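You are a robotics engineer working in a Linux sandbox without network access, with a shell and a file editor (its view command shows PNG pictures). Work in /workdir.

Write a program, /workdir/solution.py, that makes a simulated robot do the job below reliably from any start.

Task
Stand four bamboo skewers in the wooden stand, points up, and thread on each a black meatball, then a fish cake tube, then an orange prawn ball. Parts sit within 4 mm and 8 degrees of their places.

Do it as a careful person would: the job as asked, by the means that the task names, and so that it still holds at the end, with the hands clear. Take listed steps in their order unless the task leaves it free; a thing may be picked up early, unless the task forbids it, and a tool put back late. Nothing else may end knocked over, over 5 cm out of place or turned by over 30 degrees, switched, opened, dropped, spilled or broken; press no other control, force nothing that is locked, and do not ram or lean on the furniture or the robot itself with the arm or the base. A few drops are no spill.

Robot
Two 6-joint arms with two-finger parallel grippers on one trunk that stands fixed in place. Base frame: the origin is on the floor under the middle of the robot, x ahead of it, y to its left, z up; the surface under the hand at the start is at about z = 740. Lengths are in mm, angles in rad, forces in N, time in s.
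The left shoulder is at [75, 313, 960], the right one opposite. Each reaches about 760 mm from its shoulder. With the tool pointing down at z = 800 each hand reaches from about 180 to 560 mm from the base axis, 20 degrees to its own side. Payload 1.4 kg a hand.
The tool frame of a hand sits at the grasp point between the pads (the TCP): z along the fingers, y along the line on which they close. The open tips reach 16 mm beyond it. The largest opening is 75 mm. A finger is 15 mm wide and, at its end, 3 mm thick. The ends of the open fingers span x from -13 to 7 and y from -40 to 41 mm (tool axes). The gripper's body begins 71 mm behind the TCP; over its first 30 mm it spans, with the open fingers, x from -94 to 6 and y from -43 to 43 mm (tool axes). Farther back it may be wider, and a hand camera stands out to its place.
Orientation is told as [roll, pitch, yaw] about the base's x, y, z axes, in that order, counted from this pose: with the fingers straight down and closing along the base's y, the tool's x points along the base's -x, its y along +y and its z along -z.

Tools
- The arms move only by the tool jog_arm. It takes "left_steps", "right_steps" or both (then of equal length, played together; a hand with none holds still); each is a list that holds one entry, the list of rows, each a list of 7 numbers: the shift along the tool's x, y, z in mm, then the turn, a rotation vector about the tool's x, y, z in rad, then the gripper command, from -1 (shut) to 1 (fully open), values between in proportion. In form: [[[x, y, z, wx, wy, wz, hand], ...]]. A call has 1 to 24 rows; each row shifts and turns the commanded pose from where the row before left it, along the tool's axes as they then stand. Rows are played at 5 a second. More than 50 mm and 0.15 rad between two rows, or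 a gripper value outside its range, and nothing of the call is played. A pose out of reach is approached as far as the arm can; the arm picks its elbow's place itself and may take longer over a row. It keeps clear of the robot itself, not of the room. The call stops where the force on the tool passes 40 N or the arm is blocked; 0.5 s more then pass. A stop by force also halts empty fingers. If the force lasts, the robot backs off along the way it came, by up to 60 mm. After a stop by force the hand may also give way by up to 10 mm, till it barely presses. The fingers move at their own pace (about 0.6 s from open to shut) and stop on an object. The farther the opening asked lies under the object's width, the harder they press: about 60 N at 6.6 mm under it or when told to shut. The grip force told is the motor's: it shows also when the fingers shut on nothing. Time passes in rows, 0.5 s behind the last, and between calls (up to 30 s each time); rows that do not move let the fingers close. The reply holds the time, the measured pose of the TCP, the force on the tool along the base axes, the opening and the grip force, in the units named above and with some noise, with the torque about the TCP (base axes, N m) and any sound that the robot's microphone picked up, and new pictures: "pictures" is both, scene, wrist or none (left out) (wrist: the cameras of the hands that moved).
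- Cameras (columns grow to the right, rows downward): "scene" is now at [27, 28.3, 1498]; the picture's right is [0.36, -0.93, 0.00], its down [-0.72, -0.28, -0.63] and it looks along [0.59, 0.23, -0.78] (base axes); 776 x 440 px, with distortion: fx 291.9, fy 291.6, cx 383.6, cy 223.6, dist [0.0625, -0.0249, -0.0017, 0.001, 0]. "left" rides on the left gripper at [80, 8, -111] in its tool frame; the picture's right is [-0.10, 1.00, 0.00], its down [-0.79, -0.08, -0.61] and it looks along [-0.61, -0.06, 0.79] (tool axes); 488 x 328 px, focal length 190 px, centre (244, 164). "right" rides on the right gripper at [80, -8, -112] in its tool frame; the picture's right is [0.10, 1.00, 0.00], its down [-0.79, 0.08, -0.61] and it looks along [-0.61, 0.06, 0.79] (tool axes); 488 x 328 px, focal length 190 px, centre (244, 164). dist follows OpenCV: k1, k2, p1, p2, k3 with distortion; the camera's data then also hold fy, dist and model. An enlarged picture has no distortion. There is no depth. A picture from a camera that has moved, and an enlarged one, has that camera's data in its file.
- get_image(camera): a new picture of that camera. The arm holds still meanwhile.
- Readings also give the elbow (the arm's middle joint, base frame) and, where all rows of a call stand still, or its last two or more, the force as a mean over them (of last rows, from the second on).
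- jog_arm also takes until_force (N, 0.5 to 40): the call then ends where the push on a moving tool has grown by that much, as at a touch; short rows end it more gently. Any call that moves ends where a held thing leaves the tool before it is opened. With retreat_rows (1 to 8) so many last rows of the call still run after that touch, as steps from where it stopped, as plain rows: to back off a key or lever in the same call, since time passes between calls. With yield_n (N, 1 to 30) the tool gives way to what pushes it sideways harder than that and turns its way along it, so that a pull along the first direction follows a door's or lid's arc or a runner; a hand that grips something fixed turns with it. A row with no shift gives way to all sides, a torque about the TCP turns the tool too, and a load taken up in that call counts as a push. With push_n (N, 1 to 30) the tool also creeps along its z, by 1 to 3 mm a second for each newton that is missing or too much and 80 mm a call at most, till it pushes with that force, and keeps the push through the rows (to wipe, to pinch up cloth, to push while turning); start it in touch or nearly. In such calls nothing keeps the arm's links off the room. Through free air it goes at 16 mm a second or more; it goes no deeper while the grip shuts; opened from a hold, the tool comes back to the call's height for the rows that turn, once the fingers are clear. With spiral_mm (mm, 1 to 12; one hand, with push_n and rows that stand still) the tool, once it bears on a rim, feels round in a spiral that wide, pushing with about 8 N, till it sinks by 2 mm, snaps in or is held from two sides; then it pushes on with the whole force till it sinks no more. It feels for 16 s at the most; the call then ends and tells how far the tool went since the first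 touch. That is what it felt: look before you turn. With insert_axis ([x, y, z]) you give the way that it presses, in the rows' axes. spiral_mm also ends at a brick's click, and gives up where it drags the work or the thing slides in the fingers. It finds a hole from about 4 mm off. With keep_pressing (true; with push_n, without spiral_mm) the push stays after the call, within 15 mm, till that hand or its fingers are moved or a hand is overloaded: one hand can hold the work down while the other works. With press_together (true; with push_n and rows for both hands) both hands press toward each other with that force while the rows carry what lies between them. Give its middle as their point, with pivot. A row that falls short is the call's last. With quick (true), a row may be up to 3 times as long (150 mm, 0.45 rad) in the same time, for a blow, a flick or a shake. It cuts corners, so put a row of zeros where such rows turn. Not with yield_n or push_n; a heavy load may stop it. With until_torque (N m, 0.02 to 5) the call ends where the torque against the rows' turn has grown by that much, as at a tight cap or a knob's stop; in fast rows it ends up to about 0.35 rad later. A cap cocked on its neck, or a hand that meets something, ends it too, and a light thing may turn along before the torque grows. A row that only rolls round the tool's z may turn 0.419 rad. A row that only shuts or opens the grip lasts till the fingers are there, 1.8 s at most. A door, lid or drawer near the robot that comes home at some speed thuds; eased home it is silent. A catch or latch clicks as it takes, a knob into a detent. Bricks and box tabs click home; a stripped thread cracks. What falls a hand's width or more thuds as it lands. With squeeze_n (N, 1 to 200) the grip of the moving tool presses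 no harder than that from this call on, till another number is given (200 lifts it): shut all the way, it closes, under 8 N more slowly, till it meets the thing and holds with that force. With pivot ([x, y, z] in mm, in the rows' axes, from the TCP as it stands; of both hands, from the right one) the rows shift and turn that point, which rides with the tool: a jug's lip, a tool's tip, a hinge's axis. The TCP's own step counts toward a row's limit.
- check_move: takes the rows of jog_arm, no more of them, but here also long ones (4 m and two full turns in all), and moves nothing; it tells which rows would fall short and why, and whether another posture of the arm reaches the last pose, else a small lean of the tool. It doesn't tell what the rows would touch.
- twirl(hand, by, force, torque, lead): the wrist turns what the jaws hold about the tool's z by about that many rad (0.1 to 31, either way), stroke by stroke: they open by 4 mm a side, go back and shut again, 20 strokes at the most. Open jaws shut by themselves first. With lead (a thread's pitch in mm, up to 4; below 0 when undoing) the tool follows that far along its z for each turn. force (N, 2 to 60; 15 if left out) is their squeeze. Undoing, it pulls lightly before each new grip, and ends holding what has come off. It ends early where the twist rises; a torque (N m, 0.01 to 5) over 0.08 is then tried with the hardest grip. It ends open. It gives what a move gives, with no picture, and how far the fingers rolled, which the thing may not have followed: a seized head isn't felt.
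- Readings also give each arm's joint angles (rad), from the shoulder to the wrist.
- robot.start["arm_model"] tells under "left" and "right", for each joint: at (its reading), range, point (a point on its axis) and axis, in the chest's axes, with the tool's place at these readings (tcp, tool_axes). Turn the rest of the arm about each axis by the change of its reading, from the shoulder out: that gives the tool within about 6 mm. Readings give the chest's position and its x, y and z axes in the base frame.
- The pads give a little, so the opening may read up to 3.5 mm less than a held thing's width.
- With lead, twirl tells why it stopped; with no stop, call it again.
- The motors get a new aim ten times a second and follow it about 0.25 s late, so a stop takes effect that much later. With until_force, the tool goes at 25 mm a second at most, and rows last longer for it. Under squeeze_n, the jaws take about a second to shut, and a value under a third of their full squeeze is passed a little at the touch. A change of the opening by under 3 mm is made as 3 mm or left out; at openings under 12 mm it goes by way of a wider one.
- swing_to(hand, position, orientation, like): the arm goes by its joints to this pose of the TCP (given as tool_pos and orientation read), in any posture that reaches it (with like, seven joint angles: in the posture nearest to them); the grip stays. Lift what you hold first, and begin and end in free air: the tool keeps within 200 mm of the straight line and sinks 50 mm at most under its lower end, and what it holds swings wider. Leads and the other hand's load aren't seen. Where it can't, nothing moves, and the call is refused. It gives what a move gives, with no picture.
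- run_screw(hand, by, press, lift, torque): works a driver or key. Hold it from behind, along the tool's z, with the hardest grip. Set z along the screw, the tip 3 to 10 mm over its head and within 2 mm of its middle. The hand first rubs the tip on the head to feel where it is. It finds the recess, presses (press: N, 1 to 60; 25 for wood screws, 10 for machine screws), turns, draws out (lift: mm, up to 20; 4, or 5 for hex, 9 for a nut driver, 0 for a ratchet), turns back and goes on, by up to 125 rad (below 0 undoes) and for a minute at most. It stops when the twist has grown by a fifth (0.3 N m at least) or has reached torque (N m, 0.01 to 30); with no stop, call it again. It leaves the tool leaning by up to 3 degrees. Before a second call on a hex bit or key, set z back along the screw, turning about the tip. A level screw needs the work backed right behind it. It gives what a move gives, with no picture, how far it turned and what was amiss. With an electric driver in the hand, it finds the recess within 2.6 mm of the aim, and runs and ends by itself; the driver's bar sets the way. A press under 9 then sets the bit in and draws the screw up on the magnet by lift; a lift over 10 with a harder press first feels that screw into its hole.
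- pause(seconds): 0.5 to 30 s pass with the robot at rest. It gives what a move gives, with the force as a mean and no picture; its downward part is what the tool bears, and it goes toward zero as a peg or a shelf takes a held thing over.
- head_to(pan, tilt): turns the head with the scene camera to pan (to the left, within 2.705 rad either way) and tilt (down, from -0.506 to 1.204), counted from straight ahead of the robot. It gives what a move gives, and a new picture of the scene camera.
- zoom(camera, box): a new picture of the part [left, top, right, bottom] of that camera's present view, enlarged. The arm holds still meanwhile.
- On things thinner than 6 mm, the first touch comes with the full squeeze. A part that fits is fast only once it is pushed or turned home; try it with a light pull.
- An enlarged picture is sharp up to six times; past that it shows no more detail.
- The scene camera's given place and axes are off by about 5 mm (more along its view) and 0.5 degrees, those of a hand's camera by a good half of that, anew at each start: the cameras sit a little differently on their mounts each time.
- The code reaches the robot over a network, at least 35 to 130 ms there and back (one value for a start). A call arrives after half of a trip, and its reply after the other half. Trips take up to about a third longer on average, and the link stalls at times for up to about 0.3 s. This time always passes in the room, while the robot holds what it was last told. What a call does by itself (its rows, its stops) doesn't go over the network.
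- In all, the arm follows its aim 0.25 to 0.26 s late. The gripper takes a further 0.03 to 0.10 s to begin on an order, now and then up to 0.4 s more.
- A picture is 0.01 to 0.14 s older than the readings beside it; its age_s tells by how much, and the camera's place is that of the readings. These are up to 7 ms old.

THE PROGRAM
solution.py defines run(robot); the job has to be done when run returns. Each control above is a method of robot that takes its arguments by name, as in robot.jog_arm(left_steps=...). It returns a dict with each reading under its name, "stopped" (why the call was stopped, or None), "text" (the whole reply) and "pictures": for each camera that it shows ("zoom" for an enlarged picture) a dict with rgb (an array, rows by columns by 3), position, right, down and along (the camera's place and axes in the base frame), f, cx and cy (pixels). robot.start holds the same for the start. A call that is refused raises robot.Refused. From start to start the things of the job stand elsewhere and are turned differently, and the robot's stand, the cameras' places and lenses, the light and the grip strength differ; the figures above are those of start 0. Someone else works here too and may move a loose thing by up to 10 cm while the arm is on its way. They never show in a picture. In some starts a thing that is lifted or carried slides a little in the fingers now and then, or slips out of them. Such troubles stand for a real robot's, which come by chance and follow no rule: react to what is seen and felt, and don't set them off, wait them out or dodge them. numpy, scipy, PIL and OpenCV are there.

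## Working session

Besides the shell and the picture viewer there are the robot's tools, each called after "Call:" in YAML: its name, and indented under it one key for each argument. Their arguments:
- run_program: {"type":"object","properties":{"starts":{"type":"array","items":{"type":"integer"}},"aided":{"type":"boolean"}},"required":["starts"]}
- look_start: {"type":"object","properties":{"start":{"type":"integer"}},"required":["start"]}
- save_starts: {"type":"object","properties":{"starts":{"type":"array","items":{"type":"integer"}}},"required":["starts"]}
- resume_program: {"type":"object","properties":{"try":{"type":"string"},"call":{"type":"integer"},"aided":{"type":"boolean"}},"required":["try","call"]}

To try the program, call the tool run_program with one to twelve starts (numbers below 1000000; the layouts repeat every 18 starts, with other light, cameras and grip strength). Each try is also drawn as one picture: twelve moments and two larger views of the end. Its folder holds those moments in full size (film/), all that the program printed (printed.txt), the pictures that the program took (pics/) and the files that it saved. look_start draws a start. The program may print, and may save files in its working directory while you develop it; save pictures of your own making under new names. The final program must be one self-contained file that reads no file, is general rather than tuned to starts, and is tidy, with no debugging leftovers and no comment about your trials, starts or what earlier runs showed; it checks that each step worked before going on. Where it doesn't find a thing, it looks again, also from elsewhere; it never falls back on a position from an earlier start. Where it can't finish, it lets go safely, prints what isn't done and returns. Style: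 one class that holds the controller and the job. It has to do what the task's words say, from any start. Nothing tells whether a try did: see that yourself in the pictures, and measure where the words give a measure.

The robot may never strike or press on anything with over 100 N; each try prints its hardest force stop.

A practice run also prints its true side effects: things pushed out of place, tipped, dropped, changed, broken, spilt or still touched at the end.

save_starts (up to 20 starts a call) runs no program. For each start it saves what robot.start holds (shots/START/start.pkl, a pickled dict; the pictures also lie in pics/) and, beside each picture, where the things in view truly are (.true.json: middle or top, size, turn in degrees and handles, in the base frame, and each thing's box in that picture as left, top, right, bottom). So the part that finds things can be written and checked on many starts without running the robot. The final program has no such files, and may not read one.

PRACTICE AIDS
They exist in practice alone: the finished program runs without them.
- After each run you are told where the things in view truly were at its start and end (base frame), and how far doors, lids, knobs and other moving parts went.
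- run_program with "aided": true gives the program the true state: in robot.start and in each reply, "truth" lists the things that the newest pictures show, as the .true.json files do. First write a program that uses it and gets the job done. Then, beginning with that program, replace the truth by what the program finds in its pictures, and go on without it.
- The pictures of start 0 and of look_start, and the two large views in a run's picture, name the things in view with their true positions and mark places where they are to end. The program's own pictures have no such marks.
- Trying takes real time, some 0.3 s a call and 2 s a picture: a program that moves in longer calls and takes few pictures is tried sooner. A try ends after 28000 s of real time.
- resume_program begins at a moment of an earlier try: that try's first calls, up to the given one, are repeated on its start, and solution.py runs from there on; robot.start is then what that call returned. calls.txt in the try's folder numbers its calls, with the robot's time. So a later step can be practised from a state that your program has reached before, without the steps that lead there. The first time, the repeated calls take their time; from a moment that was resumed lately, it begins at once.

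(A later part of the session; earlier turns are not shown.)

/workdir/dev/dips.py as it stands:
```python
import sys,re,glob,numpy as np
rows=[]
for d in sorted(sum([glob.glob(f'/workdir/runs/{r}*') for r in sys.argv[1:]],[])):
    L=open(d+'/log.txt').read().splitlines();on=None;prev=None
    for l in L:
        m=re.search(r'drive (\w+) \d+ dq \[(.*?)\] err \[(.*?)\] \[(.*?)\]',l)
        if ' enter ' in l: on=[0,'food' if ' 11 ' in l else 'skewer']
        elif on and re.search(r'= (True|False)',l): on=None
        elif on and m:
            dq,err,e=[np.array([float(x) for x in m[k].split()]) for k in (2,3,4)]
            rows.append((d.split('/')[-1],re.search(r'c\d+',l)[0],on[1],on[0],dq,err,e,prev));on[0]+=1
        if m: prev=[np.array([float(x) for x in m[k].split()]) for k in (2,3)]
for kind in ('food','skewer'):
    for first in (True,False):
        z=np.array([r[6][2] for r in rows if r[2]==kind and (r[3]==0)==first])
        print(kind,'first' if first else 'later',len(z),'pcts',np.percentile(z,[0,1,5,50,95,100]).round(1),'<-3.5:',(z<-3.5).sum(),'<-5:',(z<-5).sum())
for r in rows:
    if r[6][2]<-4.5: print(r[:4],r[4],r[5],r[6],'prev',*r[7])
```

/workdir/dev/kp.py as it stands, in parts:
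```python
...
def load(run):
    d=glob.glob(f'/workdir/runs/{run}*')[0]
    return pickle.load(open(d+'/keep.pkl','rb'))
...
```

```bash
cd /workdir && python3 dev/dips.py 028 029 030 031 | cut -c1-260; grep -n -A32 ' enter ' runs/031_start48*/log.txt | sed -n 1,5p >/dev/null; awk '/ thread /{n++} n==6' runs/031_start49*/log.txt | head -60 | cut -c1-220
```

```text
food first 302 pcts [-12.3  -8.8  -5.2  -1.6   2.    6.3] <-3.5: 48 <-5: 17
food later 586 pcts [-6.8 -5.4 -3.4 -1.2  1.9  7.5] <-3.5: 28 <-5: 9
skewer first 118 pcts [-5.2 -4.9 -3.9 -0.9  3.3  8.1] <-3.5: 8 <-5: 1
skewer later 307 pcts [-3.4 -2.8 -2.1  0.   2.3  5.4] <-3.5: 0 <-5: 0
('028_start28', 'c705', 'food', 0) [  0.   7.   0.  -2. -12.   0.] [ 0.5  4.2 10.5 -6.1 -3.4  1. ] [-1.31 -0.08 -5.39] prev [  2.   5.  39. -47.   8.   4.] [-0.9  5.7  0.7  0.3  1.3 -1.1]
('028_start29', 'c575', 'food', 0) [  0.  12.   0. -16.  11.   0.] [ 0.1  8.6  9.8  3.3 -4.7  3.6] [-2.92 -1.52 -8.21] prev [  0.  -6.  54. -58.   6.   3.] [ 0.8  3.2 -4.9 13.3 -1.9  3.1]
('028_start29', 'c576', 'food', 1) [  0. -13.   0. -12.   6.   0.] [ 0.4  9.7  4.2  4.5 -0.7  2.4] [-1.86 -1.28 -6.76] prev [  0.  12.   0. -16.  11.   0.] [ 0.1  8.6  9.8  3.3 -4.7  3.6]
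('028_start29', 'c622', 'food', 0) [ 0. 13.  0.  0.  0.  0.] [ 1.8  6.4  6.8 -7.6 -0.4 -0.4] [-0.83 -0.56 -4.81] prev [  3.  -8.  59. -66.  10.   0.] [ -0.8   6.  -15.6  13.8  -0.8   5.6]
('028_start30', 'c294', 'food', 1) [ 0.  0.  0. -8.  0.  0.] [ 0.4 10.7 -0.5  8.  -0.5  0.1] [-1.9   0.49 -5.24] prev [ 0. 23.  0. -2. -6.  0.] [ 0.2 -4.2 10.8 -4.8 -1.4 -0.3]
('028_start31', 'c481', 'food', 0) [  0.  16.   0. -16.   6.   0.] [4.  6.5 5.  0.  2.5 2.9] [-1.99 -0.43 -4.83] prev [  6.  21.  46. -56.  15.   7.] [-2.1  8.8 -7.3  8.7 -4.3 -0.9]
('028_start32', 'c383', 'skewer', 0) [ -3.  29.  -8. -11.   0.   0.] [ -1.6  13.4   3.1 -10.8  -1.1   0.4] [-0.01 -0.64 -5.18] prev [ 12. -50.  57. -51.  43.  34.] [ 4.6 -1.8 -0.  -1.2  6.8  0.6]
('028_start32', 'c452', 'food', 0) [  0.  13.   0.  -4. -13.   0.] [ 2.2 -2.1 20.1 -7.1  2.5  1.8] [-2.83  1.45 -5.01] prev [  7.   0.  60. -60.   5.   6.] [ -5.    8.2 -15.4  18.1  -2.8  -1.2]
('028_start32', 'c626', 'food', 1) [ 0.  0.  0. -9.  0.  0.] [-1.6 14.4 -5.1  9.   2.2 -1.8] [-0.53 -1.82 -5.85] prev [ 0.  7.  0.  2. 13.  0.] [-1.2 -2.4  4.5  5.3  0.1 -0.4]
('029_start33', 'c208', 'skewer', 0) [ 0. 11.  0. -6.  2.  0.] [ 0.  11.2 -1.5  0.5 -2.7  0.7] [-0.77  0.07 -4.98] prev [ 13.  27. -45.  25.  41.  53.] [ -1.2  16.4 -20.1  13.7  -2.2  -0.9]
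('029_start33', 'c631', 'food', 0) [  0.   6.   0.  10. -13.   0.] [ 0.8 10.1 19.7  8.9 -5.5 -1.7] [ -5.16   3.4  -12.29] prev [  4. -48. 138. -96.   3.   2.] [ -4.4  22.6 -37.7  18.2  -3.2  -1.6]
('029_start33', 'c632', 'food', 1) [  0. -19.   0. -22.   6.   0.] [ 0.4  4.1 15.  -2.5 -0.3  3.2] [-1.9   1.35 -6.8 ] prev [  0.   6.   0.  10. -13.   0.] [ 0.8 10.1 19.7  8.9 -5.5 -1.7]
('029_start33', 'c757', 'food', 0) [ 0. 12.  0. 15. -9.  0.] [-0.6  2.5 21.4  6.8 -0.2  1.1] [-5.48 -4.42 -8.76] prev [  1. -10.  69. -69.   1.   1.] [  0.4   8.8 -18.9  10.3   3.7   0.4]
('029_start40', 'c385', 'food', 0) [ 0. 13.  0.  2. -8.  0.] [2.2 2.4 8.9 3.4 4.4 0. ] [-2.24  1.74 -4.85] prev [  8.   3.  51. -52.   8.   6.] [-3.3  3.8 -8.3  4.8 -5.3 -2.6]
('029_start42', 'c321', 'food', 0) [ 0. 23.  0. -1. -6.  0.] [ 0.8 -1.4 16.8 -1.1 -4.5  2.8] [-3.07  1.18 -4.62] prev [  5. -10.  87. -75.   4.   5.] [ -1.5   6.6 -26.9  23.7  -2.5  -0.1]
('030_start37', 'c445', 'food', 0) [ 0. 15.  0.  3. -8.  0.] [ 1.3  4.6  9.9  4.4 -3.3 -1.6] [-3.31  1.29 -5.91] prev [  5.  -4.  59. -63.   3.  -1.] [ -1.2   2.3 -13.1  14.8   1.3   0.2]
('030_start37', 'c563', 'food', 0) [0. 6. 0. 0. 0. 0.] [  0.8   0.4  22.1 -18.9  -0.3  -0.4] [-0.2   0.5  -5.98] prev [   0.  -34.  134. -105.    3.    0.] [  0.9  24.3 -34.6  20.1   8.1   5.6]
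('030_start39', 'c375', 'food', 1) [0. 0. 0. 0. 6. 0.] [-0.7 15.8 -7.8  8.1 -3.3  1.4] [-0.65  0.35 -6.06] prev [  0.  20.   0.  -9. -11.   0.] [  2.2  -9.3  17.6 -11.9  -1.7   1.1]
('030_start39', 'c384', 'food', 0) [ 0. 23.  0. 13. -1.  0.] [ 2.2  5.3 19.   1.1  0.  -1.6] [-3.93  2.09 -8.29] prev [  2. -11.  -4.  -9.   6.  -3.] [ -0.2  10.7 -37.6  12.8   0.1   0.2]
('030_start39', 'c385', 'food', 1) [  0. -15.   0. -16.   5.   0.] [-2.5 13.6 -8.3  8.7  0.5  1.3] [ 0.28  1.58 -4.72] prev [ 0. 23.  0. 13. -1.  0.] [ 2.2  5.3 19.   1.1  0.  -1.6]
('030_start43', 'c706', 'food', 1) [  0.   0.   0. -13.   0.   0.] [ 0.2 12.9 -2.7 -4.  -2.6 -0.6] [ 0.68  1.07 -5.21] prev [ 0. 13.  0.  2. -5.  0.] [ -0.8 -11.9  21.9  -4.5  -0.6  -0.1]
('030_start44', 'c409', 'food', 0) [  0.  18.   0. -11. -12.   0.] [ 0.4 -1.9 17.9 -7.  -2.2 -1.4] [-2.69 -1.14 -4.58] prev [ 12.   6.  49. -57.   0.  -4.] [-4.5  3.1 -9.9 11.8  3.2  1.1]
('030_start44', 'c689', 'food', 0) [ 0. 16.  0.  0.  0.  0.] [ 1.   8.5  8.8 -5.6  1.6  1.5] [-0.93 -0.36 -6.81] prev [  3.  -8.  69. -64.   7.   5.] [ -1.1   7.4 -19.2  13.4  -1.    1.7]
('030_start44', 'c690', 'food', 1) [  0. -13.   0.   0.   0.   0.] [-0.5  9.5  3.7 -6.3 -1.  -0.1] [ 0.3   0.14 -5.58] prev [ 0. 16.  0.  0.  0.  0.] [ 1.   8.5  8.8 -5.6  1.6  1.5]
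('031_start47', 'c647', 'food', 0) [ 0. 13.  0.  5. -7.  0.] [ 0.8  8.1 12.6 16.5  3.8  2.2] [-4.85 -4.84 -9.38] prev [  2. -18.  94. -84.   4.   2.] [ -0.3  13.6 -32.1  27.1   1.7   3.1]
('031_start47', 'c692', 'food', 0) [ 0. 16.  0. 17. -6.  0.] [-0.   4.4  8.3  5.1 -3.3 -0.6] [-2.75  1.85 -5.72] prev [ -2.  -4.  55. -67.   3.  -1.] [ -2.4   3.3 -18.3  10.2  -2.4  -3.7]
('031_start47', 'c819', 'food', 0) [ 0. 23.  0.  6. -4.  0.] [-1.1  3.2  8.5  2.1 -3.4 -4.4] [-1.8  -1.89 -4.7 ] prev [  9. -28.  19. -13.  10.  -3.] [  0.1  -3.4 -10.2   0.9   2.9   0. ]
('031_start48', 'c380', 'food', 0) [ 0. 11.  0.  9. -1.  0.] [ 0.4  2.6 10.5  3.9 -3.3  3.2] [-3.38  1.46 -5.37] prev [-10.   3.  47. -50.   2.   1.] [ 1.4  6.2 -7.8  6.6 -1.6  2.2]
('031_start48', 'c535', 'food', 0) [ 0. 17.  0.  4. -2.  0.] [ 2.3 13.2  6.6  9.5 -9.7  1. ] [-4.79  0.13 -9.42] prev [  5.  -7.  53. -63.  12.   1.] [ -3.6   6.2 -15.6   6.   -7.9   1.2]
('031_start48', 'c812', 'food', 0) [ 0. 15.  0.  2. -9.  0.] [ 2.2  4.8  7.6  6.8 -3.8 -1.1] [-3.53 -0.9  -5.78] prev [  6.  -8.  77. -71.   6.  -1.] [ -2.    2.6 -14.4  13.6   1.   -0.4]
('031_start49', 'c402', 'food', 0) [ 0. 10.  0. -6. -7.  0.] [-1.7  6.8  6.8 -2.1 -2.1 -1.3] [-1.19  1.13 -5.18] prev [  1.  17.  48. -58.   2.   6.] [ 1.3  3.  -0.2  7.9  2.   2.1]
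('031_start49', 'c567', 'food', 0) [ 0. 23.  0. -3. -3.  0.] [ 1.6  1.2 16.1 -7.9  0.7 -0.1] [-2.55  0.38 -5.26] prev [  0.   0.  55. -62.  -6.   0.] [-3.4 -3.9 -8.2 11.  -3.4 -1.2]
('031_start50', 'c687', 'food', 0) [ 0. 16.  0.  3.  4.  0.] [ 1.5 -0.6 12.8  9.7  1.4  0.6] [-3.4   3.08 -5.23] prev [  3.  -1.  51. -52.   4.   6.] [ 0.2 -1.5 -4.6 -0.6  0.5  3.6]
('031_start50', 'c732', 'food', 1) [0. 3. 0. 0. 0. 0.] [-0.4  5.3 10.1  2.7  0.1 -0.9] [-2.05 -2.25 -6.3 ] prev [0. 6. 0. 4. 0. 0.] [ 0.8 -1.1 -2.9  1.5 -0.2  0.2]
('031_start50', 'c767', 'food', 0) [ 0. 15.  0.  4. -2.  0.] [ 0.9 -0.7 14.5 -1.2 -5.4  2.9] [-3.34 -0.79 -4.59] prev [  2.  -6.  66. -67.   3.   0.] [-1.2  2.4 -9.1  7.5 -3.2  1. ]
('031_start50', 'c808', 'food', 1) [0. 0. 0. 7. 0. 0.] [  0.3  19.1 -19.2  19.3   1.1   0.3] [-0.8   0.76 -5.34] prev [ 0. 12.  0. -6.  8.  0.] [  1.2  -6.7  13.5 -17.4   0.7   1.8]
 445.3 c396  thread left skewer[473.7 139.5 761.8]
 445.3 c396   travel left P[470.2 139.4 955.6] z[ 0.68  0.03 -0.73]
 448.4 c397    drive left 11 dq [ 356 -537  192  367  347  400] err [-3.  -3.8 -1.2 -2.5 -2.2 -7. ] [1.08 0.85 2.36] F [0.9, 1.2, -3.3] w 20.0 1.5 
 448.4 c397   watch right
 448.4 c397   glide left P[470.2 139.4 940.6] z[ 0.68  0.03 -0.73] 7
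 450.0 c398    drive left 3 dq [  1  17  48 -58   2   6] err [ 1.3  3.  -0.2  7.9  2.   2.1] [-1.48  0.4  -2.17] F [1.0, -0.1, 2.0] w 20.0 1.4 
 450.0 c398   sight_threading left skewer[473.7 139.5 761.8]
 450.8 c399    look#149 left True [0.25 0.29 0.07] [-0.02  0.18 -0.04]
 450.8 c401    fit#150 fish cake tube share 0.81 moved [ 0.04  0.01 -0.67] [ 0.03 -0.51 -0.  ] est-true [-0.   0.1  0.2] tilt 0.3/2.0
 450.8 c401    fit#151 skewer share 0.99 moved [-0.11  0.27 -0.18] [-0.09 -0.28 -0.04] est-true [-0.5  0.4 -0.2] tilt 0.3/0.0
 450.8 c401    = [ -0.1    1.51 168.35]
 450.8 c401   enter left [11.77 -0.13 18.4 ] [473.16 139.6  909.82] 11 1.00
 450.8 c401    settle left [11.77 -0.13 18.4 ] [473.39 139.49 913.32] [1.00,1.00,1.50] [ -27.29   14.33 -428.42]
 452.3 c402     drive left 1 dq [ 0 10  0 -6 -7  0] err [-1.7  6.8  6.8 -2.1 -2.1 -1.3] [-1.19  1.13 -5.18] F [2.1, -1.5, 1.6] w 20.0 1.2 
 453.5 c403     drive left 1 dq [ 0 -9  0 -7  0  0] err [ 0.5  3.1 -1.3  2.4 -0.2 -0.7] [-0.25 -0.11 -1.15] F [4.3, -2.0, 0.1] w 20.0 0.5 
 454.5 c404     drive left 1 dq [ 0 -5  0  0  0  0] err [ 0.   4.7 -0.3  0.4  0.  -0. ] [-0.06  0.03 -1.94] F [1.6, -1.2, -1.3] w 20.0 1.5 
 455.5 c405     drive left 1 dq [ 0 -5  0  0  0  0] err [ 0.7 -3.   0.2 -5.9  2.1  1.5] [ 1.04 -0.57  2.05] F [4.0, -2.1, 0.5] w 20.0 1.5 
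 456.6 c406     drive left 1 dq [ 0  0  0  7 -1  0] err [-1.4 -2.  -0.2  0.5 -0.7 -0.3] [0.17 0.49 0.83] F [3.6, -2.4, -0.4] w 20.0 1.3 
 457.8 c407     drive left 1 dq [0 4 0 0 0 0] err [ 0.3 -0.2  2.4  6.8 -1.7 -0.2] [-1.95  0.58 -1.77] F [-3.0, 0.9, 0.9] w 20.0 1.2 
 457.8 c407     = False
 457.8 c407    = False
 457.8 c407   glide left P[469.4 139.5 941.3] z[ 0.68  0.03 -0.74] 7
 459.1 c408    drive left 2 dq [ -1 -10 -13   8   7   1] err [ 0.6  7.9 -9.8  6.4 -0.7  1.6] [ 0.99 -1.03 -0.52] F [1.1, -0.8, -2.6] w 20.0 1.3 
 459.1 c408   sight_threading left skewer[473.9 139.4 761.8]
 459.9 c409    look#152 left True [ 0.12 -0.1   0.07] [-0.05  0.07 -0.01]
 459.9 c411    fit#153 fish cake tube share 0.75 moved [ 0.04 -0.22 -0.06] [ 0.   -0.01 -0.  ] est-true [ 0.4 -0.1  0.5] tilt 0.3/2.0
 459.9 c411    fit#154 skewer share 0.99 moved [-0.13  0.25 -0.3 ] [-0.15 -0.19 -0.05] est-true [-0.4  0.4 -0.3] tilt 0.2/0.0
 459.9 c411    = [  1.14  -0.74 170.8 ]
 459.9 c411   enter left [11.79 -0.35 18.46] [473.37 139.72 909.7 ] 11 1.00
 459.9 c411    settle left [11.79 -0.35 18.46] [473.56 139.62 913.2 ] [1.00,1.00,1.50] [ -24.52   12.81 -430.89]
 461.3 c412     drive left 1 dq [ 0 15  0  0  0  0] err [ 0.7  5.1 -3.4  3.3  1.4  0.2] [ 0.12 -0.16 -1.27] F [-4.6, 3.8, -1.5] w 20.0 0.9 
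 461.3 c412     = True
 462.5 c413    drive left 2 dq [ 0 32  0  0  0  0] err [ 1.5 -2.1  2.6 -5.   4.4  0.6] [ 0.3  -0.11  0.67] F [-2.6, 1.9, 0.1] w 20.0 1.1 
 462.5 c413    = True
 462.5 c413   sight_threading left skewer[473.9 139.3 761.7]
 463.2 c414    look#155 left True [ 0.09 -0.03  0.18] [0.02 0.02 0.04]
 463.2 c416    fit#156 fish cake tube share 0.74 moved [-0.18  0.03  0.5 ] [ 0.03 -0.55 -0.02] est-true [-0.2 -0.6  0.6] tilt 2.4/2.0
 463.2 c416    fit#157 skewer share 0.99 moved [ 0.01  0.06 -0.  ] [-0.25 -0.28  0.  ] est-true [-0.3  0.4 -0. ] tilt 0.4/0.0
 463.2 c416    = [  0.55   0.68 151.65]
 463.2 c416   glide left P[469.8 139.9 906.1] z[ 0.67  0.03 -0.74] 4
 465.3 c417    drive left 4 dq [  -7  -11   97 -130  -13   -3] err [  0.8  -3.3 -11.9  14.5   2.6   0.7] [ 0.63 -0.3   3.91] F [3.0, -4.3, -0.3] w 20.0 1.2 
 465.3 c417   seat left skewer[474.  139.2 762. ] [474.   139.15 762.  ]
 465.3 c417    glide left P[470.5 139.3 898.4] z[ 0.67  0.03 -0.74] 4
 466.8 c418     drive left 3 dq [  0  20  25 -42  -2   1] err [ 0.3  0.8 -6.9  9.9  1.1  0.4] [ 0.05 -0.02  0.91] F [-0.5, -0.8, 2.7] w 20.0 0.8 
 466.8 c418    glide left P[470.5 139.3 885.8] z[ 0.67  0.03 -0.74] 4
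 468.4 c419     drive left 4 dq [  0  20  35 -58  -1   0] err [ 0.6  5.5 -3.4  2.2  2.7  0.2] [ 0.27  0.02 -1.36] F [0.1, -0.3, 2.0] w 20.0 1.0 
 468.4 c419    glide left P[470.5 139.3 873.2] z[ 0.67  0.03 -0.74] 4
 469.8 c420     drive left 3 dq [  0  18  29 -51  -3   0] err [ 4.4  1.6 -2.8  4.3 -2.2 -0.3] [-0.94 -2.13 -0.33] F [2.6, -2.0, 1.1] w 20.0 1.0 
 469.8 c420    glide left P[470.5 139.3 860.6] z[ 0.67  0.03 -0.74] 4
 471.5 c421     drive left 4 dq [ -4  24  26 -53   3   1] err [ 0.  -0.6  3.2 -0.8 -0.3  1.1] [-0.79  0.28 -0.73] F [0.0, -0.1, 2.2] w 20.0 1.2 
 472.5 c422    look#158 left True [-0.29 -0.37 -0.53] [-0.02 -0.12 -0.06]
 472.5 c424    fit#159 fish cake tube share 0.87 moved [-0.01  0.19  0.08] [ 0.14 -2.75 -0.  ] est-true [ 0.  -0.4  0.4] tilt 2.8/1.0
 472.5 c424    settle left [ 2.76 -0.11  8.32] [474.   139.15 851.5 ] [0.70,0.90,1.50]
 473.7 c425     drive left 1 dq [ 0  0  0 -5  0  0] err [-0.4 -0.1  1.9 -3.  -0.2  0.2] [ 0.02  0.16 -0.23] F [-0.4, -0.4, 2.8] w 20.0 1.1 
 473.7 c425     = True
 473.7 c425    let_go left
 474.6 c426     opening left 39.0 () -> 39.2 0.0 
 474.6 c426    glide left P[470.4 139.1 924.6] z[ 0.67  0.03 -0.74] 8
 477.4 c427     drive left 9 dq [  -4 -109 -145  252   -2   -3] err [-0.9 -6.   3.2 -5.2  0.8 -1. ] [0.45 0.4  2.08] F [-0.1, -0.7, -3.0] w 39.2 0.0 
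 478.2 c428    look#160 left True [0.07 0.   0.09] [-0.01  0.06 -0.04]
```

```bash
cd /workdir && for r in 031_start47:c41 031_start51:c1[12]; do d=${r%%:*}; echo == $d; grep -B14 -A8 -m1 RAISE runs/$d*/log.txt | cut -c1-210; done; echo == 50; grep -n 'RAISE\|found\|survey' runs/031_start50*/log.txt | cut -c1-160; cat runs/031_start50*/printed.txt | head
```

```text
== 031_start47
 389.5 c306     opening left 39.0 () -> 39.4 0.1 
 389.5 c306    glide left P[468.1 137.  925.3] z[ 0.54 -0.2  -0.82] 8
 392.3 c307     drive left 9 dq [  -2  -88 -150  238   -1   -1] err [-1.6 -1.7  1.3 -1.1  2.  -6.4] [0.43 1.28 0.4 ] F [-0.4, 0.1, -3.1] w 39.4 0.1 
 393.1 c308    look#105 left True [ 0.29  0.49 -0.56] [0.11 0.07 0.08]
 393.1 c310    fit#106 skewer share 0.99 moved [-0.28 -0.28 -0.06] [-0.06  0.28 -0.16] est-true [ 0.1 -0.2 -0.1] tilt 0.3/0.0
 393.1 c310    fit#107 meatball share 0.92 moved [0.62 0.22 0.65] [0. 0. 0.] est-true [-0.3 -0.   0.6] tilt 0.3/0.0
 393.1 c310   = True
 393.1 c310  STEP
 393.1 c310  fetch_food plan(left meatball[491.5 318.7 762.2] 1.61) skewer[470.2  87.  761.9]
 393.1 c310   watch right
 393.1 c310   travel left P[470.1 317.8 812.8] z[ 0.77  0.03 -0.64]
 398.1 c311    drive left 15 dq [-410   54  630 -938  -10   13] err [ -4.    2.3   4.3 -10.9  -6.4   5.3] [ 0.03  0.38 -0.58] F [-3.2, 0.3, 2.3] w 39.4 0.1 
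 398.9 c312   look#108 left True [ 0.25  0.75 -0.67] [-0.14  0.05  0.11]
 398.9 c313   fit#109 meatball share 0.04 moved [-0.26 -0.33 -0.5 ] [0. 0. 0.] est-true [-41.8 -43.   -0.3] tilt 0.0/0.0
 398.9 c313   RAISE the meatball is no longer where it was seen
 398.9 c313  recover
 398.9 c313   glide left P[470.1 317.8 812.8] z[ 0.77  0.03 -0.64] 8
 400.4 c314    drive left 1 dq [13 -3 -6 12 14 -7] err [-3.3  3.  -5.6  1.3 -2.9  2.8] [1.47 0.85 0.25] F [-0.1, 1.1, -3.0] w 39.4 0.0 
 400.4 c314  survey
 400.4 c314   travel left P[ 250.  470. 1000.] z[ 0.  0. -1.]
 403.8 c315    drive left 12 dq [-615 -259 -737 1872    2 -167] err [-0.7  5.  -5.6  7.9  1.5 -2.7] [-0.68  0.18  0.37] F [-3.7, -3.2, -3.0] w 39.4 0.0 
 403.8 c315   travel right P[ 250. -470. 1000.] z[ 0.  0. -1.]
 408.2 c316    drive right 17 dq [-968  481 -613  820  462  318] err [ 2.7 -6.8 12.2  0.5  2.8 -0.5] [-2.28  2.04 -0.72] F [-3.4, 2.6, -2.2] w 75.0 0.0 
== 031_start51
 167.7 c112   fit#38 meatball share 0.98 moved [0.01 0.32 0.12] [0. 0. 0.] est-true [-0.1  0.3 -0.5] tilt 67.3/59.0
 167.7 c112   close_on left meatball[456.5 137.4 762.5] [-1.27  0.56  0.58] array
 167.7 c112    glide left P[456.8 137.2 774.5] z[-0.16  0.07 -0.98]
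 169.7 c113     drive left 4 dq [  -5  153 -143   -1    1    2] err [ 0.2 -8.6 13.   5.5  6.5  0.4] [-2.5   2.08  2.03] F [-8.0, 2.7, 0.7] w 39.4 0.1 
 170.5 c114    look#39 left True [-0.32 -0.19  0.08] [-0.04 -0.13 -0.09]
 170.5 c115    fit#40 meatball share 0.93 moved [-0.13  0.02  0.03] [0. 0. 0.] est-true [-0.2  0.3 -0.5] tilt 67.3/59.0
 170.5 c115    settle left [-1.   0.   7.5] [456.34 137.39 763.99] [2.00,1.00,2.00]
 171.9 c116     drive left 1 dq [  0   8   0 -20  -5   0] err [  0.1  15.4 -43.   14.7  -3.6   1.8] [ 4.59 -2.71  1.82] F [-6.6, 1.9, 0.7] w 39.4 0.0 
 173.1 c117     drive left 1 dq [ 0  8  0 16  1  0] err [-0.3  8.1  5.1 13.6 -0.1  0.3] [-5.4   2.35 -2.69] F [-0.7, -0.5, 0.9] w 39.4 0.0 
 174.3 c118     drive left 1 dq [  0 -11   0 -16   0   0] err [-0.7  3.2 12.5 -0.5 -2.5  1.1] [-3.57  1.32 -3.25] F [1.0, -0.3, -1.6] w 39.4 0.1 
 175.5 c119     drive left 1 dq [  0 -11   0  -9   2   0] err [ 0.2  7.3 -1.6 -2.6  1.6  1. ] [-0.29  0.25 -2.97] F [4.1, -2.7, -2.6] w 39.4 0.1 
 176.4 c120     drive left 1 dq [ 0 -6  0  0  0  0] err [-0.1  6.8 -1.6  1.   0.  -0.1] [-0.97  0.44 -2.41] F [3.9, -1.5, -2.1] w 39.4 0.1 
 177.5 c121     drive left 1 dq [ 0 -6  0  0  0  0] err [-0.5  6.7 -1.9  1.2  0.1 -0.5] [-0.82  0.62 -2.31] F [1.9, -0.2, -1.7] w 39.4 0.1 
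 177.5 c121     = False
 177.5 c121    RAISE the left hand didn't come to rest at the meatball
 177.5 c121  recover
 177.5 c121   glide left P[443.  143.  816.4] z[-0.16  0.07 -0.98] 8
 180.0 c122    drive left 7 dq [  -1 -172  149   17   -1   -4] err [ 0.3 -5.8  1.3 -5.4 -3.5 -3.9] [ 1.35 -1.13  1.54] F [6.8, -3.6, -0.7] w 39.4 0.1 
 180.0 c122  survey
 180.0 c122   travel left P[ 250.  470. 1000.] z[ 0.  0. -1.]
 184.2 c123    drive left 16 dq [-1069  -984   790    33    19  -161] err [ 2.8 -4.9  6.7 -7.1  1.3  2.7] [ 0.4  -0.44 -0.57] F [-2.4, -3.5, -1.9] w 39.4 0.0 
 184.2 c123   travel right P[ 250. -470. 1000.] z[ 0.  0. -1.]
 188.6 c124    drive right 17 dq [-556  408 -540  550  694  753] err [ 3.5  0.2 -0.5  3.8  3.   5.4] [-0.25  1.01  0.28] F [-3.7, 4.1, -3.0] w 75.1 0.1 
== 50
2:   0.0 c0    survey
12:   6.6 c10    found fish cake tube[628.7 130.4 762.7] [0. 0. 1.] est-true [ 0.4  0.3 -0.3] tilt 0.0/0.0
13:   6.6 c10    found fish cake tube[558.6 214.4 762.7] [0. 0. 1.] est-true [ 0.3  0.4 -0.3] tilt 0.0/0.0
14:   6.6 c11    found meatball[344.6   7.7 752.5] [0. 0. 1.] est-true [0.  0.  0.5] tilt 0.0/0.0
15:   6.6 c12    found meatball[347.3 169.  752.5] [0. 0. 1.] est-true [0.  0.3 0.5] tilt 0.0/0.0
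16:   6.6 c13    found meatball[454.5 305.5 762.2] [0. 0. 1.] est-true [0.4 0.6 0.2] tilt 0.0/0.0
17:   6.6 c15    found prawn ball[ 330.7 -241.3  752.5] [-0.83  0.15  0.53] est-true [-0.2  0.1 -0.5] tilt 57.9/121.0
18:   6.6 c16    found prawn ball[346.5 -88.3 752.5] [0. 0. 1.] est-true [-0.1  0.   0.5] tilt 0.0/0.0
19:   6.6 c16    found fish cake tube[694.8 233.6 762.7] [0. 0. 1.] est-true [ 0.6  0.4 -0.3] tilt 0.0/0.0
20:   6.6 c16    found meatball[374.7  76.7 752.5] [0. 0. 1.] est-true [ 0.2 -0.1  0.5] tilt 0.0/0.0
21:   6.6 c16    found prawn ball[ 375.1 -156.8  752.5] [0. 0. 1.] est-true [ 0.3 -0.5 -0.5] tilt 0.0/11.0
22:   6.6 c16    found fish cake tube[563.1 -94.9 762.7] [0. 0. 1.] est-true [ 0.4  0.1 -0.3] tilt 0.0/0.0
107: 108.6 c79   survey
117: 117.0 c88    found fish cake tube[628.7 130.4 762.7] [0. 0. 1.] est-true [ 0.4  0.3 -0.3] tilt 0.0/0.0
118: 117.0 c88    found fish cake tube[558.6 214.4 762.7] [0. 0. 1.] est-true [ 0.3  0.4 -0.3] tilt 0.0/0.0
119: 117.0 c89    found meatball[344.6   7.7 752.5] [0. 0. 1.] est-true [0.  0.  0.5] tilt 0.0/0.0
120: 117.0 c90    found meatball[347.2 168.9 752.5] [0. 0. 1.] est-true [-0.1  0.2  0.5] tilt 0.0/0.0
121: 117.0 c91    found meatball[454.6 305.5 762.2] [0. 0. 1.] est-true [0.5 0.7 0.2] tilt 0.0/0.0
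122: 117.0 c94    found prawn ball[ 492.4 -278.8  762.2] [0. 0. 1.] est-true [-0.5 -0.7  0.2] tilt 0.0/180.0
123: 117.0 c94    found prawn ball[346.5 -88.3 752.5] [0. 0. 1.] est-true [-0.1  0.   0.5] tilt 0.0/0.0
124: 117.0 c94    found fish cake tube[694.8 233.7 762.7] [0. 0. 1.] est-true [ 0.6  0.5 -0.3] tilt 0.0/0.0
125: 117.0 c94    found meatball[374.7  76.7 752.5] [0. 0. 1.] est-true [ 0.3 -0.   0.5] tilt 0.0/0.0
126: 117.0 c95    found prawn ball[ 375.1 -156.8  752.5] [0. 0. 1.] est-true [ 0.3 -0.5 -0.5] tilt 0.0/11.0
127: 117.0 c95    found fish cake tube[563.1 -95.  762.7] [0. 0. 1.] est-true [ 0.5  0.  -0.3] tilt 0.0/0.0
175: 181.9 c135  survey
185: 190.4 c144   found meatball[470.6 162.4 762.2] [0. 0. 1.] est-true [0.3 0.5 0.2] tilt 0.0/0.0
186: 190.4 c145   found fish cake tube[628.8 130.4 762.7] [0. 0. 1.] est-true [ 0.4  0.3 -0.3] tilt 0.0/0.0
187: 190.4 c145   found fish cake tube[558.7 214.4 762.7] [0. 0. 1.] est-true [ 0.5  0.4 -0.3] tilt 0.0/0.0
188: 190.4 c146   found meatball[344.6   7.7 752.5] [0. 0. 1.] est-true [0.  0.  0.5] tilt 0.0/0.0
189: 190.4 c147   found meatball[347.2 168.9 752.5] [0. 0. 1.] est-true [-0.1  0.2  0.5] tilt 0.0/0.0
190: 190.4 c148   found meatball[454.6 305.5 762.2] [0. 0. 1.] est-true [0.5 0.7 0.2] tilt 0.0/0.0
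191: 190.4 c150   found prawn ball[ 492.4 -278.8  762.2] [0. 0. 1.] est-true [-0.5 -0.7  0.2] tilt 0.0/180.0
192: 190.4 c150   found prawn ball[346.5 -88.3 752.5] [0. 0. 1.] est-true [-0.1  0.   0.5] tilt 0.0/0.0
193: 190.4 c150   found fish cake tube[694.8 233.6 762.7] [0. 0. 1.] est-true [ 0.6  0.4 -0.3] tilt 0.0/0.0
194: 190.4 c151   found prawn ball[ 375.1 -156.8  752.5] [0. 0. 1.] est-true [ 0.3 -0.5 -0.5] tilt 0.0/11.0
195: 190.4 c151   found fish cake tube[563.1 -95.  762.7] [0. 0. 1.] est-true [ 0.5 -0.  -0.3] tilt 0.0/0.0
242: 260.0 c193  survey
252: 272.2 c203   found prawn ball[283.7  62.  752.5] [0. 0. 1.] est-true [0.2 0.4 0.5] tilt 0.0/0.0
253: 272.2 c204   found meatball[470.6 162.4 762.2] [0. 0. 1.] est-true [0.3 0.5 0.2] tilt 0.0/0.0
254: 272.2 c204   found fish cake tube[558.8 214.4 762.7] [0. 0. 1.] est-true [ 0.5  0.4 -0.3] tilt 0.0/0.0
255: 272.2 c205   found fish cake tube[628.8 130.4 762.7] [0. 0. 1.] est-true [ 0.4  0.3 -0.3] tilt 0.0/0.0
256: 272.2 c205   found meatball[344.6   7.7 752.5] [0. 0. 1.] est-true [0.1 0.  0.5] tilt 0.0/0.0
257: 272.2 c205   found meatball[347.3 168.9 752.5] [0. 0. 1.] est-true [0.  0.2 0.5] tilt 0.0/0.0
258: 272.2 c206   found meatball[454.6 305.5 762.2] [0. 0. 1.] est-true [0.5 0.7 0.2] tilt 0.0/0.0
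259: 272.2 c208   found prawn ball[ 492.4 -278.8  762.2] [0. 0. 1.] est-true [-0.5 -0.7  0.2] tilt 0.0/180.0
260: 272.2 c209   found prawn ball[346.6 -88.2 752.5] [0. 0. 1.] est-true [-0.1  0.1  0.5] tilt 0.0/0.0
261: 272.2 c209   found fish cake tube[694.8 233.7 762.7] [0. 0. 1.] est-true [ 0.6  0.5 -0.3] tilt 0.0/0.0
262: 272.2 c209   found fish cake tube[563.1 -95.  762.7] [0. 0. 1.] est-true [ 0.5  0.  -0.3] tilt 0.0/0.0
1327:1018.7 c834  survey
1348:1029.0 c849   found prawn ball[395.7 -72.2 762.3] [0. 0. 1.] est-true [0.  0.1 0.3] tilt 0.0/0.0
Looking again, as no further prawn ball was found.
All four skewers stand in the stand, each with a meatball, a tube and a prawn ball.
WORST 2.1 mm 0 deg clock 1097 calls 899 pics 452 cpu 129
```

```bash
cd /workdir && grep -B16 -A10 'no free way' runs/031_start47*/log.txt | cut -c1-210; sed -n '196,262p' runs/031_start50*/log.txt | grep -v 'drive\|opening\|fit#' | cut -c1-160 | head -40; grep -c . runs/031_start47*/printed.txt; cat runs/031_start47*/printed.txt
```

```text
 511.7 c408   travel left P[441.8 386.1 815.9] z[-0.3   0.3  -0.91]
 511.7 c408    travel right P[ 250. -470. 1000.] z[ 0.  0. -1.]
 517.6 c409     drive right 17 dq [-978  458 -637  841  468  322] err [ 0.7 -5.2 11.5 -2.  -2.3 -2.3] [-1.51  1.74 -1.16] F [-2.7, 3.3, -1.8] w 75.0 0.0 
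 526.5 c411    drive left 25 dq [ -683   638  -646  1001  -163 -1313] err [ -1.8   6.5 -18.2   7.8   3.1  -3.2] [2.26 1.31 1.14] F [-9.2, 1.0, 0.1] w 38.9 0.1 
 527.3 c412   look#151 left True [ 0.52 -0.11  0.06] [ 0.06 -0.11 -0.02]
 527.3 c413   fit#152 meatball share 1.00 moved [-0.79 -0.5   0.27] [0. 0. 0.] est-true [-0.1  0.1 -0.5] tilt 89.6/59.0
 527.3 c413  STEP
 527.3 c413  fetch_food plan(left meatball[450.  376.6 762.5] 0.80) None
 527.3 c413   watch right
 527.3 c413    travel right P[ 318.1 -155.6  985. ] z[ 0.41  0.58 -0.71]
 532.3 c414     drive right 17 dq [ 972 -462  614 -826 -461 -322] err [ 3.2  7.   4.7 -6.9 -0.1 -1.6] [ 0.05  0.97 -2.9 ] F [0.3, -0.4, 2.1] w 75.0 0.0 
 533.1 c415    opening right 75.0 () -> 75.0 0.1 
 533.9 c416    look#153 right True [-0.11 -0.4   0.2 ] [0.05 0.04 0.04]
 533.9 c416   travel left P[439.8 367.1 816.5] z[-0.19 -0.18 -0.97]
 533.9 c416    travel right P[ 250. -470. 1000.] z[ 0.  0. -1.]
 539.4 c417     drive right 17 dq [-974  458 -627  834  464  326] err [ 1.4 -7.5  7.4 -3.5  0.7  0.6] [-0.69  0.89  0.15] F [-2.9, 2.3, -1.3] w 75.0 0.1 
 539.4 c417    RAISE the left arm finds no free way to [440. 367. 816.]
 539.4 c417  recover
 539.4 c417  survey
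 539.4 c417   travel left P[ 250.  470. 1000.] z[ 0.  0. -1.]
 546.0 c418    drive left 14 dq [-636 -970  669  -14 -306  587] err [ 3.2  7.7 -8.2  0.7  9.7 -2.3] [ 1.07  1.91 -0.1 ] F [1.0, 0.0, -2.5] w 38.9 0.0 
 546.0 c418   find_fixtures
 546.0 c423   fit#154 fish cake tube share 0.34 moved [-1.59  1.74 -0.47] [0. 0. 0.] est-true [-137.4   76.1   86. ] tilt 0.0/0.0
 546.0 c423   fit#155 meatball share 0.91 moved [0.48 0.12 0.19] [0. 0. 0.] est-true [-0.5  0.1  0.2] tilt 0.0/0.0
 546.0 c423   fit#156 skewer share 1.00 moved [ 0.02  0.04 -0.04] [ 0.27 -0.05  0.02] est-true [-0.1 -0.3 -0. ] tilt 0.3/0.0
 546.0 c423   fit#157 fish cake tube share 0.36 moved [-2.05 -0.14 -0.94] [0. 0. 0.] est-true [-138.    24.2   85.6] tilt 0.0/0.0
 546.0 c423   fit#158 meatball share 0.95 moved [-0.01 -0.46 -0.05] [0. 0. 0.] est-true [-0.   0.5 -0. ] tilt 0.0/0.0
 190.4 c155   watch left
 190.4 c155    travel left P[320.6 180.  985. ] z[ 0.41 -0.58 -0.71]
 212.0 c158    look#41 left True [-0.13  0.3  -0.37] [-0.07 -0.01  0.12]
 212.0 c163   watch right
 212.0 c163    travel right P[ 320.6 -254.2  985. ] z[ 0.41  0.58 -0.71]
 221.8 c166    look#42 right True [-0.27 -0.12  0.31] [ 0.11  0.01 -0.06]
 221.8 c173  STEP
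 221.8 c173  fetch_food plan(right prawn ball[ 375.1 -156.8  752.5] 1.08) None
 221.8 c173   watch left
 230.3 c174   travel right P[ 356.6 -156.9  805.7] z[ 0.34  0.   -0.94]
 234.4 c176   look#43 right True [-0.06 -0.23  0.07] [-0.02  0.01  0.07]
 234.4 c177   close_on right prawn ball[ 375.  -157.1  752.9] [0.  0.  1.5] array
 234.4 c177    glide right P[ 371.5 -157.1  764.1] z[ 0.34  0.   -0.94]
 237.2 c179    look#45 right True [ 0.17 -0.13  0.16] [0.04 0.   0.  ]
 237.2 c180    settle right [-1.   0.   7.5] [ 374.82 -157.24  754.71] [2.00,1.00,2.00]
 238.4 c181     = True
 240.8 c183   glide right P[ 356.6 -156.9  805.7] z[ 0.34  0.   -0.94] 8
 243.0 c185  STEP
 243.0 c185  set_down right
 243.0 c185   travel right P[298.3  49.7 807.4] z[-0.22  0.26 -0.94]
 252.9 c188   look#48 right False [ 0.   0.1 -0. ] [ 0. -0.  0.]
 252.9 c189   glide right P[288.6  61.2 767.4] z[-0.22  0.26 -0.94] 8
 255.3 c190   settle right [0.95 0.03 8.82] [286.9  62.  753. ] [4,4,1.00]
 256.6 c191    = True
 256.6 c191   let_go right
 257.6 c192   glide right P[300.   50.8 806.8] z[-0.22  0.27 -0.94] 8
 260.0 c193  survey
 260.0 c193   travel right P[ 250. -470. 1000.] z[ 0.  0. -1.]
 267.7 c195   travel left P[ 250.  470. 1000.] z[ 0.  0. -1.]
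 272.2 c196   find_fixtures
 272.2 c203   found prawn ball[283.7  62.  752.5] [0. 0. 1.] est-true [0.2 0.4 0.5] tilt 0.0/0.0
 272.2 c204   found meatball[470.6 162.4 762.2] [0. 0. 1.] est-true [0.3 0.5 0.2] tilt 0.0/0.0
 272.2 c204   found fish cake tube[558.8 214.4 762.7] [0. 0. 1.] est-true [ 0.5  0.4 -0.3] tilt 0.0/0.0
 272.2 c205   found fish cake tube[628.8 130.4 762.7] [0. 0. 1.] est-true [ 0.4  0.3 -0.3] tilt 0.0/0.0
 272.2 c205   found meatball[344.6   7.7 752.5] [0. 0. 1.] est-true [0.1 0.  0.5] tilt 0.0/0.0
 272.2 c205   found meatball[347.3 168.9 752.5] [0. 0. 1.] est-true [0.  0.2 0.5] tilt 0.0/0.0
 272.2 c206   found meatball[454.6 305.5 762.2] [0. 0. 1.] est-true [0.5 0.7 0.2] tilt 0.0/0.0
 272.2 c208   found prawn ball[ 492.4 -278.8  762.2] [0. 0. 1.] est-true [-0.5 -0.7  0.2] tilt 0.0/180.0
 272.2 c209   found prawn ball[346.6 -88.2 752.5] [0. 0. 1.] est-true [-0.1  0.1  0.5] tilt 0.0/0.0
 272.2 c209   found fish cake tube[694.8 233.7 762.7] [0. 0. 1.] est-true [ 0.6  0.5 -0.3] tilt 0.0/0.0
4
Looking again, as the meatball is no longer where it was seen.
Looking again, as the left arm finds no free way to [440. 367. 816.].
All four skewers stand in the stand, each with a meatball, a tube and a prawn ball.
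WORST 3.0 mm 1 deg clock 1114 calls 886 pics 434 cpu 119
```

```bash
cd /workdir && python3 - <<'E'
import sys; sys.path.insert(0,'dev')
from kp import *
K=load('031_start50')
last=None
for k in K:
    c=[tuple(np.round(t['centre'])) for t in k['truth'] if 'prawn' in t['name'] and 'centre' in t]
    for x in c:
        if abs(x[0]-398)<30 and abs(x[1]+72)<40 and x!=last: print(k['call'],x); last=x
print([ (t['name'],t.get('centre'),t.get('tilt')) for t in K[0]['truth'] if 'prawn' in t['name']])
print(K[-1]['stand'][:3,3],K[-1]['holder'][:3,3],K[-1]['board'][:3,3])
E
ls runs/031_start50*/pics | head -20; sed -n 1327,1352p runs/031_start50*/log.txt | cut -c1-150
```

```text
9 (np.float64(400.0), np.float64(-75.0), np.float64(762.0))
865 (np.float64(385.0), np.float64(-80.0), np.float64(806.0))
[('pierced prawn ball', [400.0, -75.0, 762.0], 0), ('pierced prawn ball', [379.0, -159.0, 753.0], 11), ('pierced prawn ball', [335.0, -244.0, 753.0], 121), ('pierced prawn ball', [351.0, -91.0, 752.0], 0)]
[472.57 -37.11   0.  ] [ 657.66 -276.7     0.  ] [547.06 -36.57   0.  ]
000_left.json
000_left.png
000_right.json
000_right.png
000_scene.json
000_scene.png
004_scene.json
004_scene.png
005_zoom.json
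005_zoom.png
006_zoom.json
006_zoom.png
007_zoom.json
007_zoom.png
008_zoom.json
008_zoom.png
009_zoom.json
009_zoom.png
010_zoom.json
010_zoom.png
1018.7 c834  survey
1018.7 c834   travel left P[ 250.  470. 1000.] z[ 0.  0. -1.]
1024.6 c835    drive left 22 dq [-1410  -725   827   462  -250  -545] err [ 8.   1.9  4.6 -6.6  1.2  6.1] [ 1.8  -1.28 -1.68] F [-3.2, -3.4, -1.7] w 3
1024.6 c835   travel right P[ 250. -470. 1000.] z[ 0.  0. -1.]
1029.0 c836    drive right 17 dq [-569  465 -539  552  673  721] err [ 4.1 -0.4 -0.2 -3.9 10.7 -4.8] [ 0.3  -1.38  0.17] F [-2.7, 3.1, -2.3] w 74.9 0.
1029.0 c836   find_fixtures
1029.0 c841   fit#290 prawn ball share 0.98 moved [ 0.47 -1.24  0.22] [0. 0. 0.] est-true [-0.6 -0.2  0.2] tilt 0.0/0.0
1029.0 c841   fit#291 fish cake tube share 0.97 moved [ 0.27 -0.73  0.12] [0. 0. 0.] est-true [-0.8  0.3  0.6] tilt 0.0/0.0
1029.0 c841   fit#292 meatball share 0.97 moved [ 1.02 -0.03  0.43] [0. 0. 0.] est-true [-0.  -0.   0.4] tilt 0.0/0.0
1029.0 c841   fit#293 skewer share 0.89 moved [ 0.07 -0.2  -0.03] [ 0.14 -0.33 -0.  ] est-true [-0.4 -0.4 -0. ] tilt 0.4/0.0
1029.0 c841   fit#294 prawn ball share 0.98 moved [ 0.54 -0.28  0.3 ] [0. 0. 0.] est-true [-0.5 -0.3  0.3] tilt 0.0/180.0
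1029.0 c841   fit#295 fish cake tube share 0.95 moved [-0.12  0.07 -0.04] [0. 0. 0.] est-true [-0.2  0.1  0.5] tilt 0.0/0.0
1029.0 c841   fit#296 meatball share 0.97 moved [0.64 0.36 0.27] [0. 0. 0.] est-true [-0.4  0.4  0.3] tilt 0.0/0.0
1029.0 c841   fit#297 skewer share 0.94 moved [ 0.1   0.06 -0.04] [ 0.03 -0.62  0.04] est-true [-0.7  0.  -0. ] tilt 0.6/0.0
1029.0 c841   fit#298 prawn ball share 0.98 moved [-0.12 -0.74  0.04] [0. 0. 0.] est-true [-0.2 -0.7  0. ] tilt 0.0/0.0
1029.0 c841   fit#299 fish cake tube share 0.92 moved [1.29 0.04 0.58] [0. 0. 0.] est-true [-0.7  0.   1.1] tilt 0.0/0.0
1029.0 c841   fit#300 meatball share 0.97 moved [-0.77 -0.13 -0.32] [0. 0. 0.] est-true [ 0.2 -0.1 -0.3] tilt 0.0/0.0
1029.0 c841   fit#301 skewer share 0.97 moved [ 0.14  0.12 -0.05] [-0.1  -0.69 -0.02] est-true [-0.8  0.3 -0.1] tilt 0.7/0.0
1029.0 c841   fit#302 fish cake tube share 0.85 moved [ 0.15 -0.63  0.38] [0. 0. 0.] est-true [-0.9 -0.6  0.9] tilt 0.0/0.0
1029.0 c841   fit#303 meatball share 0.95 moved [ 0.3  -0.42  0.14] [0. 0. 0.] est-true [ 0.3 -0.4  0.1] tilt 0.0/0.0
1029.0 c841   fit#304 skewer share 1.00 moved [-0.   -0.23 -0.04] [-0.03 -0.28 -0.04] est-true [-0.4 -0.2 -0. ] tilt 0.3/0.0
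1029.0 c849   found prawn ball[395.7 -72.2 762.3] [0. 0. 1.] est-true [0.  0.1 0.3] tilt 0.0/0.0
1029.0 c849  STEP
1029.0 c849  fetch_food plan(right prawn ball[395.7 -72.2 762.3] 1.68) skewer[ 472.7 -112.3  762. ]
1029.0 c849   watch left
1029.0 c849    travel left P[320.6 180.  985. ] z[ 0.41 -0.58 -0.71]
```

```bash
cd /workdir && ls runs/031_start50*/pics | sed -n 20,36p; head -20 runs/031_start50*/calls.txt | cut -c1-150; python3 - <<'E'
import cv2,glob,numpy as np
d=glob.glob('/workdir/runs/031_start50*')[0]
ims=[cv2.imread(f) for f in sorted(glob.glob(d+'/pics/0*_zoom.png'))[:12]]
ims=[cv2.resize(i,(517,293),interpolation=cv2.INTER_AREA) for i in ims]
cv2.imwrite('/tmp/m.png',np.vstack([np.hstack(ims[i:i+3]) for i in range(0,12,3)]))
E
```

```text
010_zoom.png
011_zoom.json
011_zoom.png
012_zoom.json
012_zoom.png
013_zoom.json
013_zoom.png
014_zoom.json
014_zoom.png
015_zoom.json
015_zoom.png
017_zoom.json
017_zoom.png
018_zoom.json
018_zoom.png
019_zoom.json
019_zoom.png
1 2.4 s jog_arm
2 6.6 s jog_arm
3 7.9 s head_to
4 8.0 s zoom
5 8.3 s zoom
6 8.4 s zoom
7 8.7 s zoom
8 9.0 s zoom
9 9.6 s zoom
10 10.1 s zoom
11 11.4 s zoom
12 12.1 s zoom
13 12.8 s zoom
14 13.5 s zoom
15 14.7 s zoom
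16 15.4 s zoom
17 19.6 s zoom
18 21.5 s zoom
19 24.0 s jog_arm
20 28.5 s jog_arm
```

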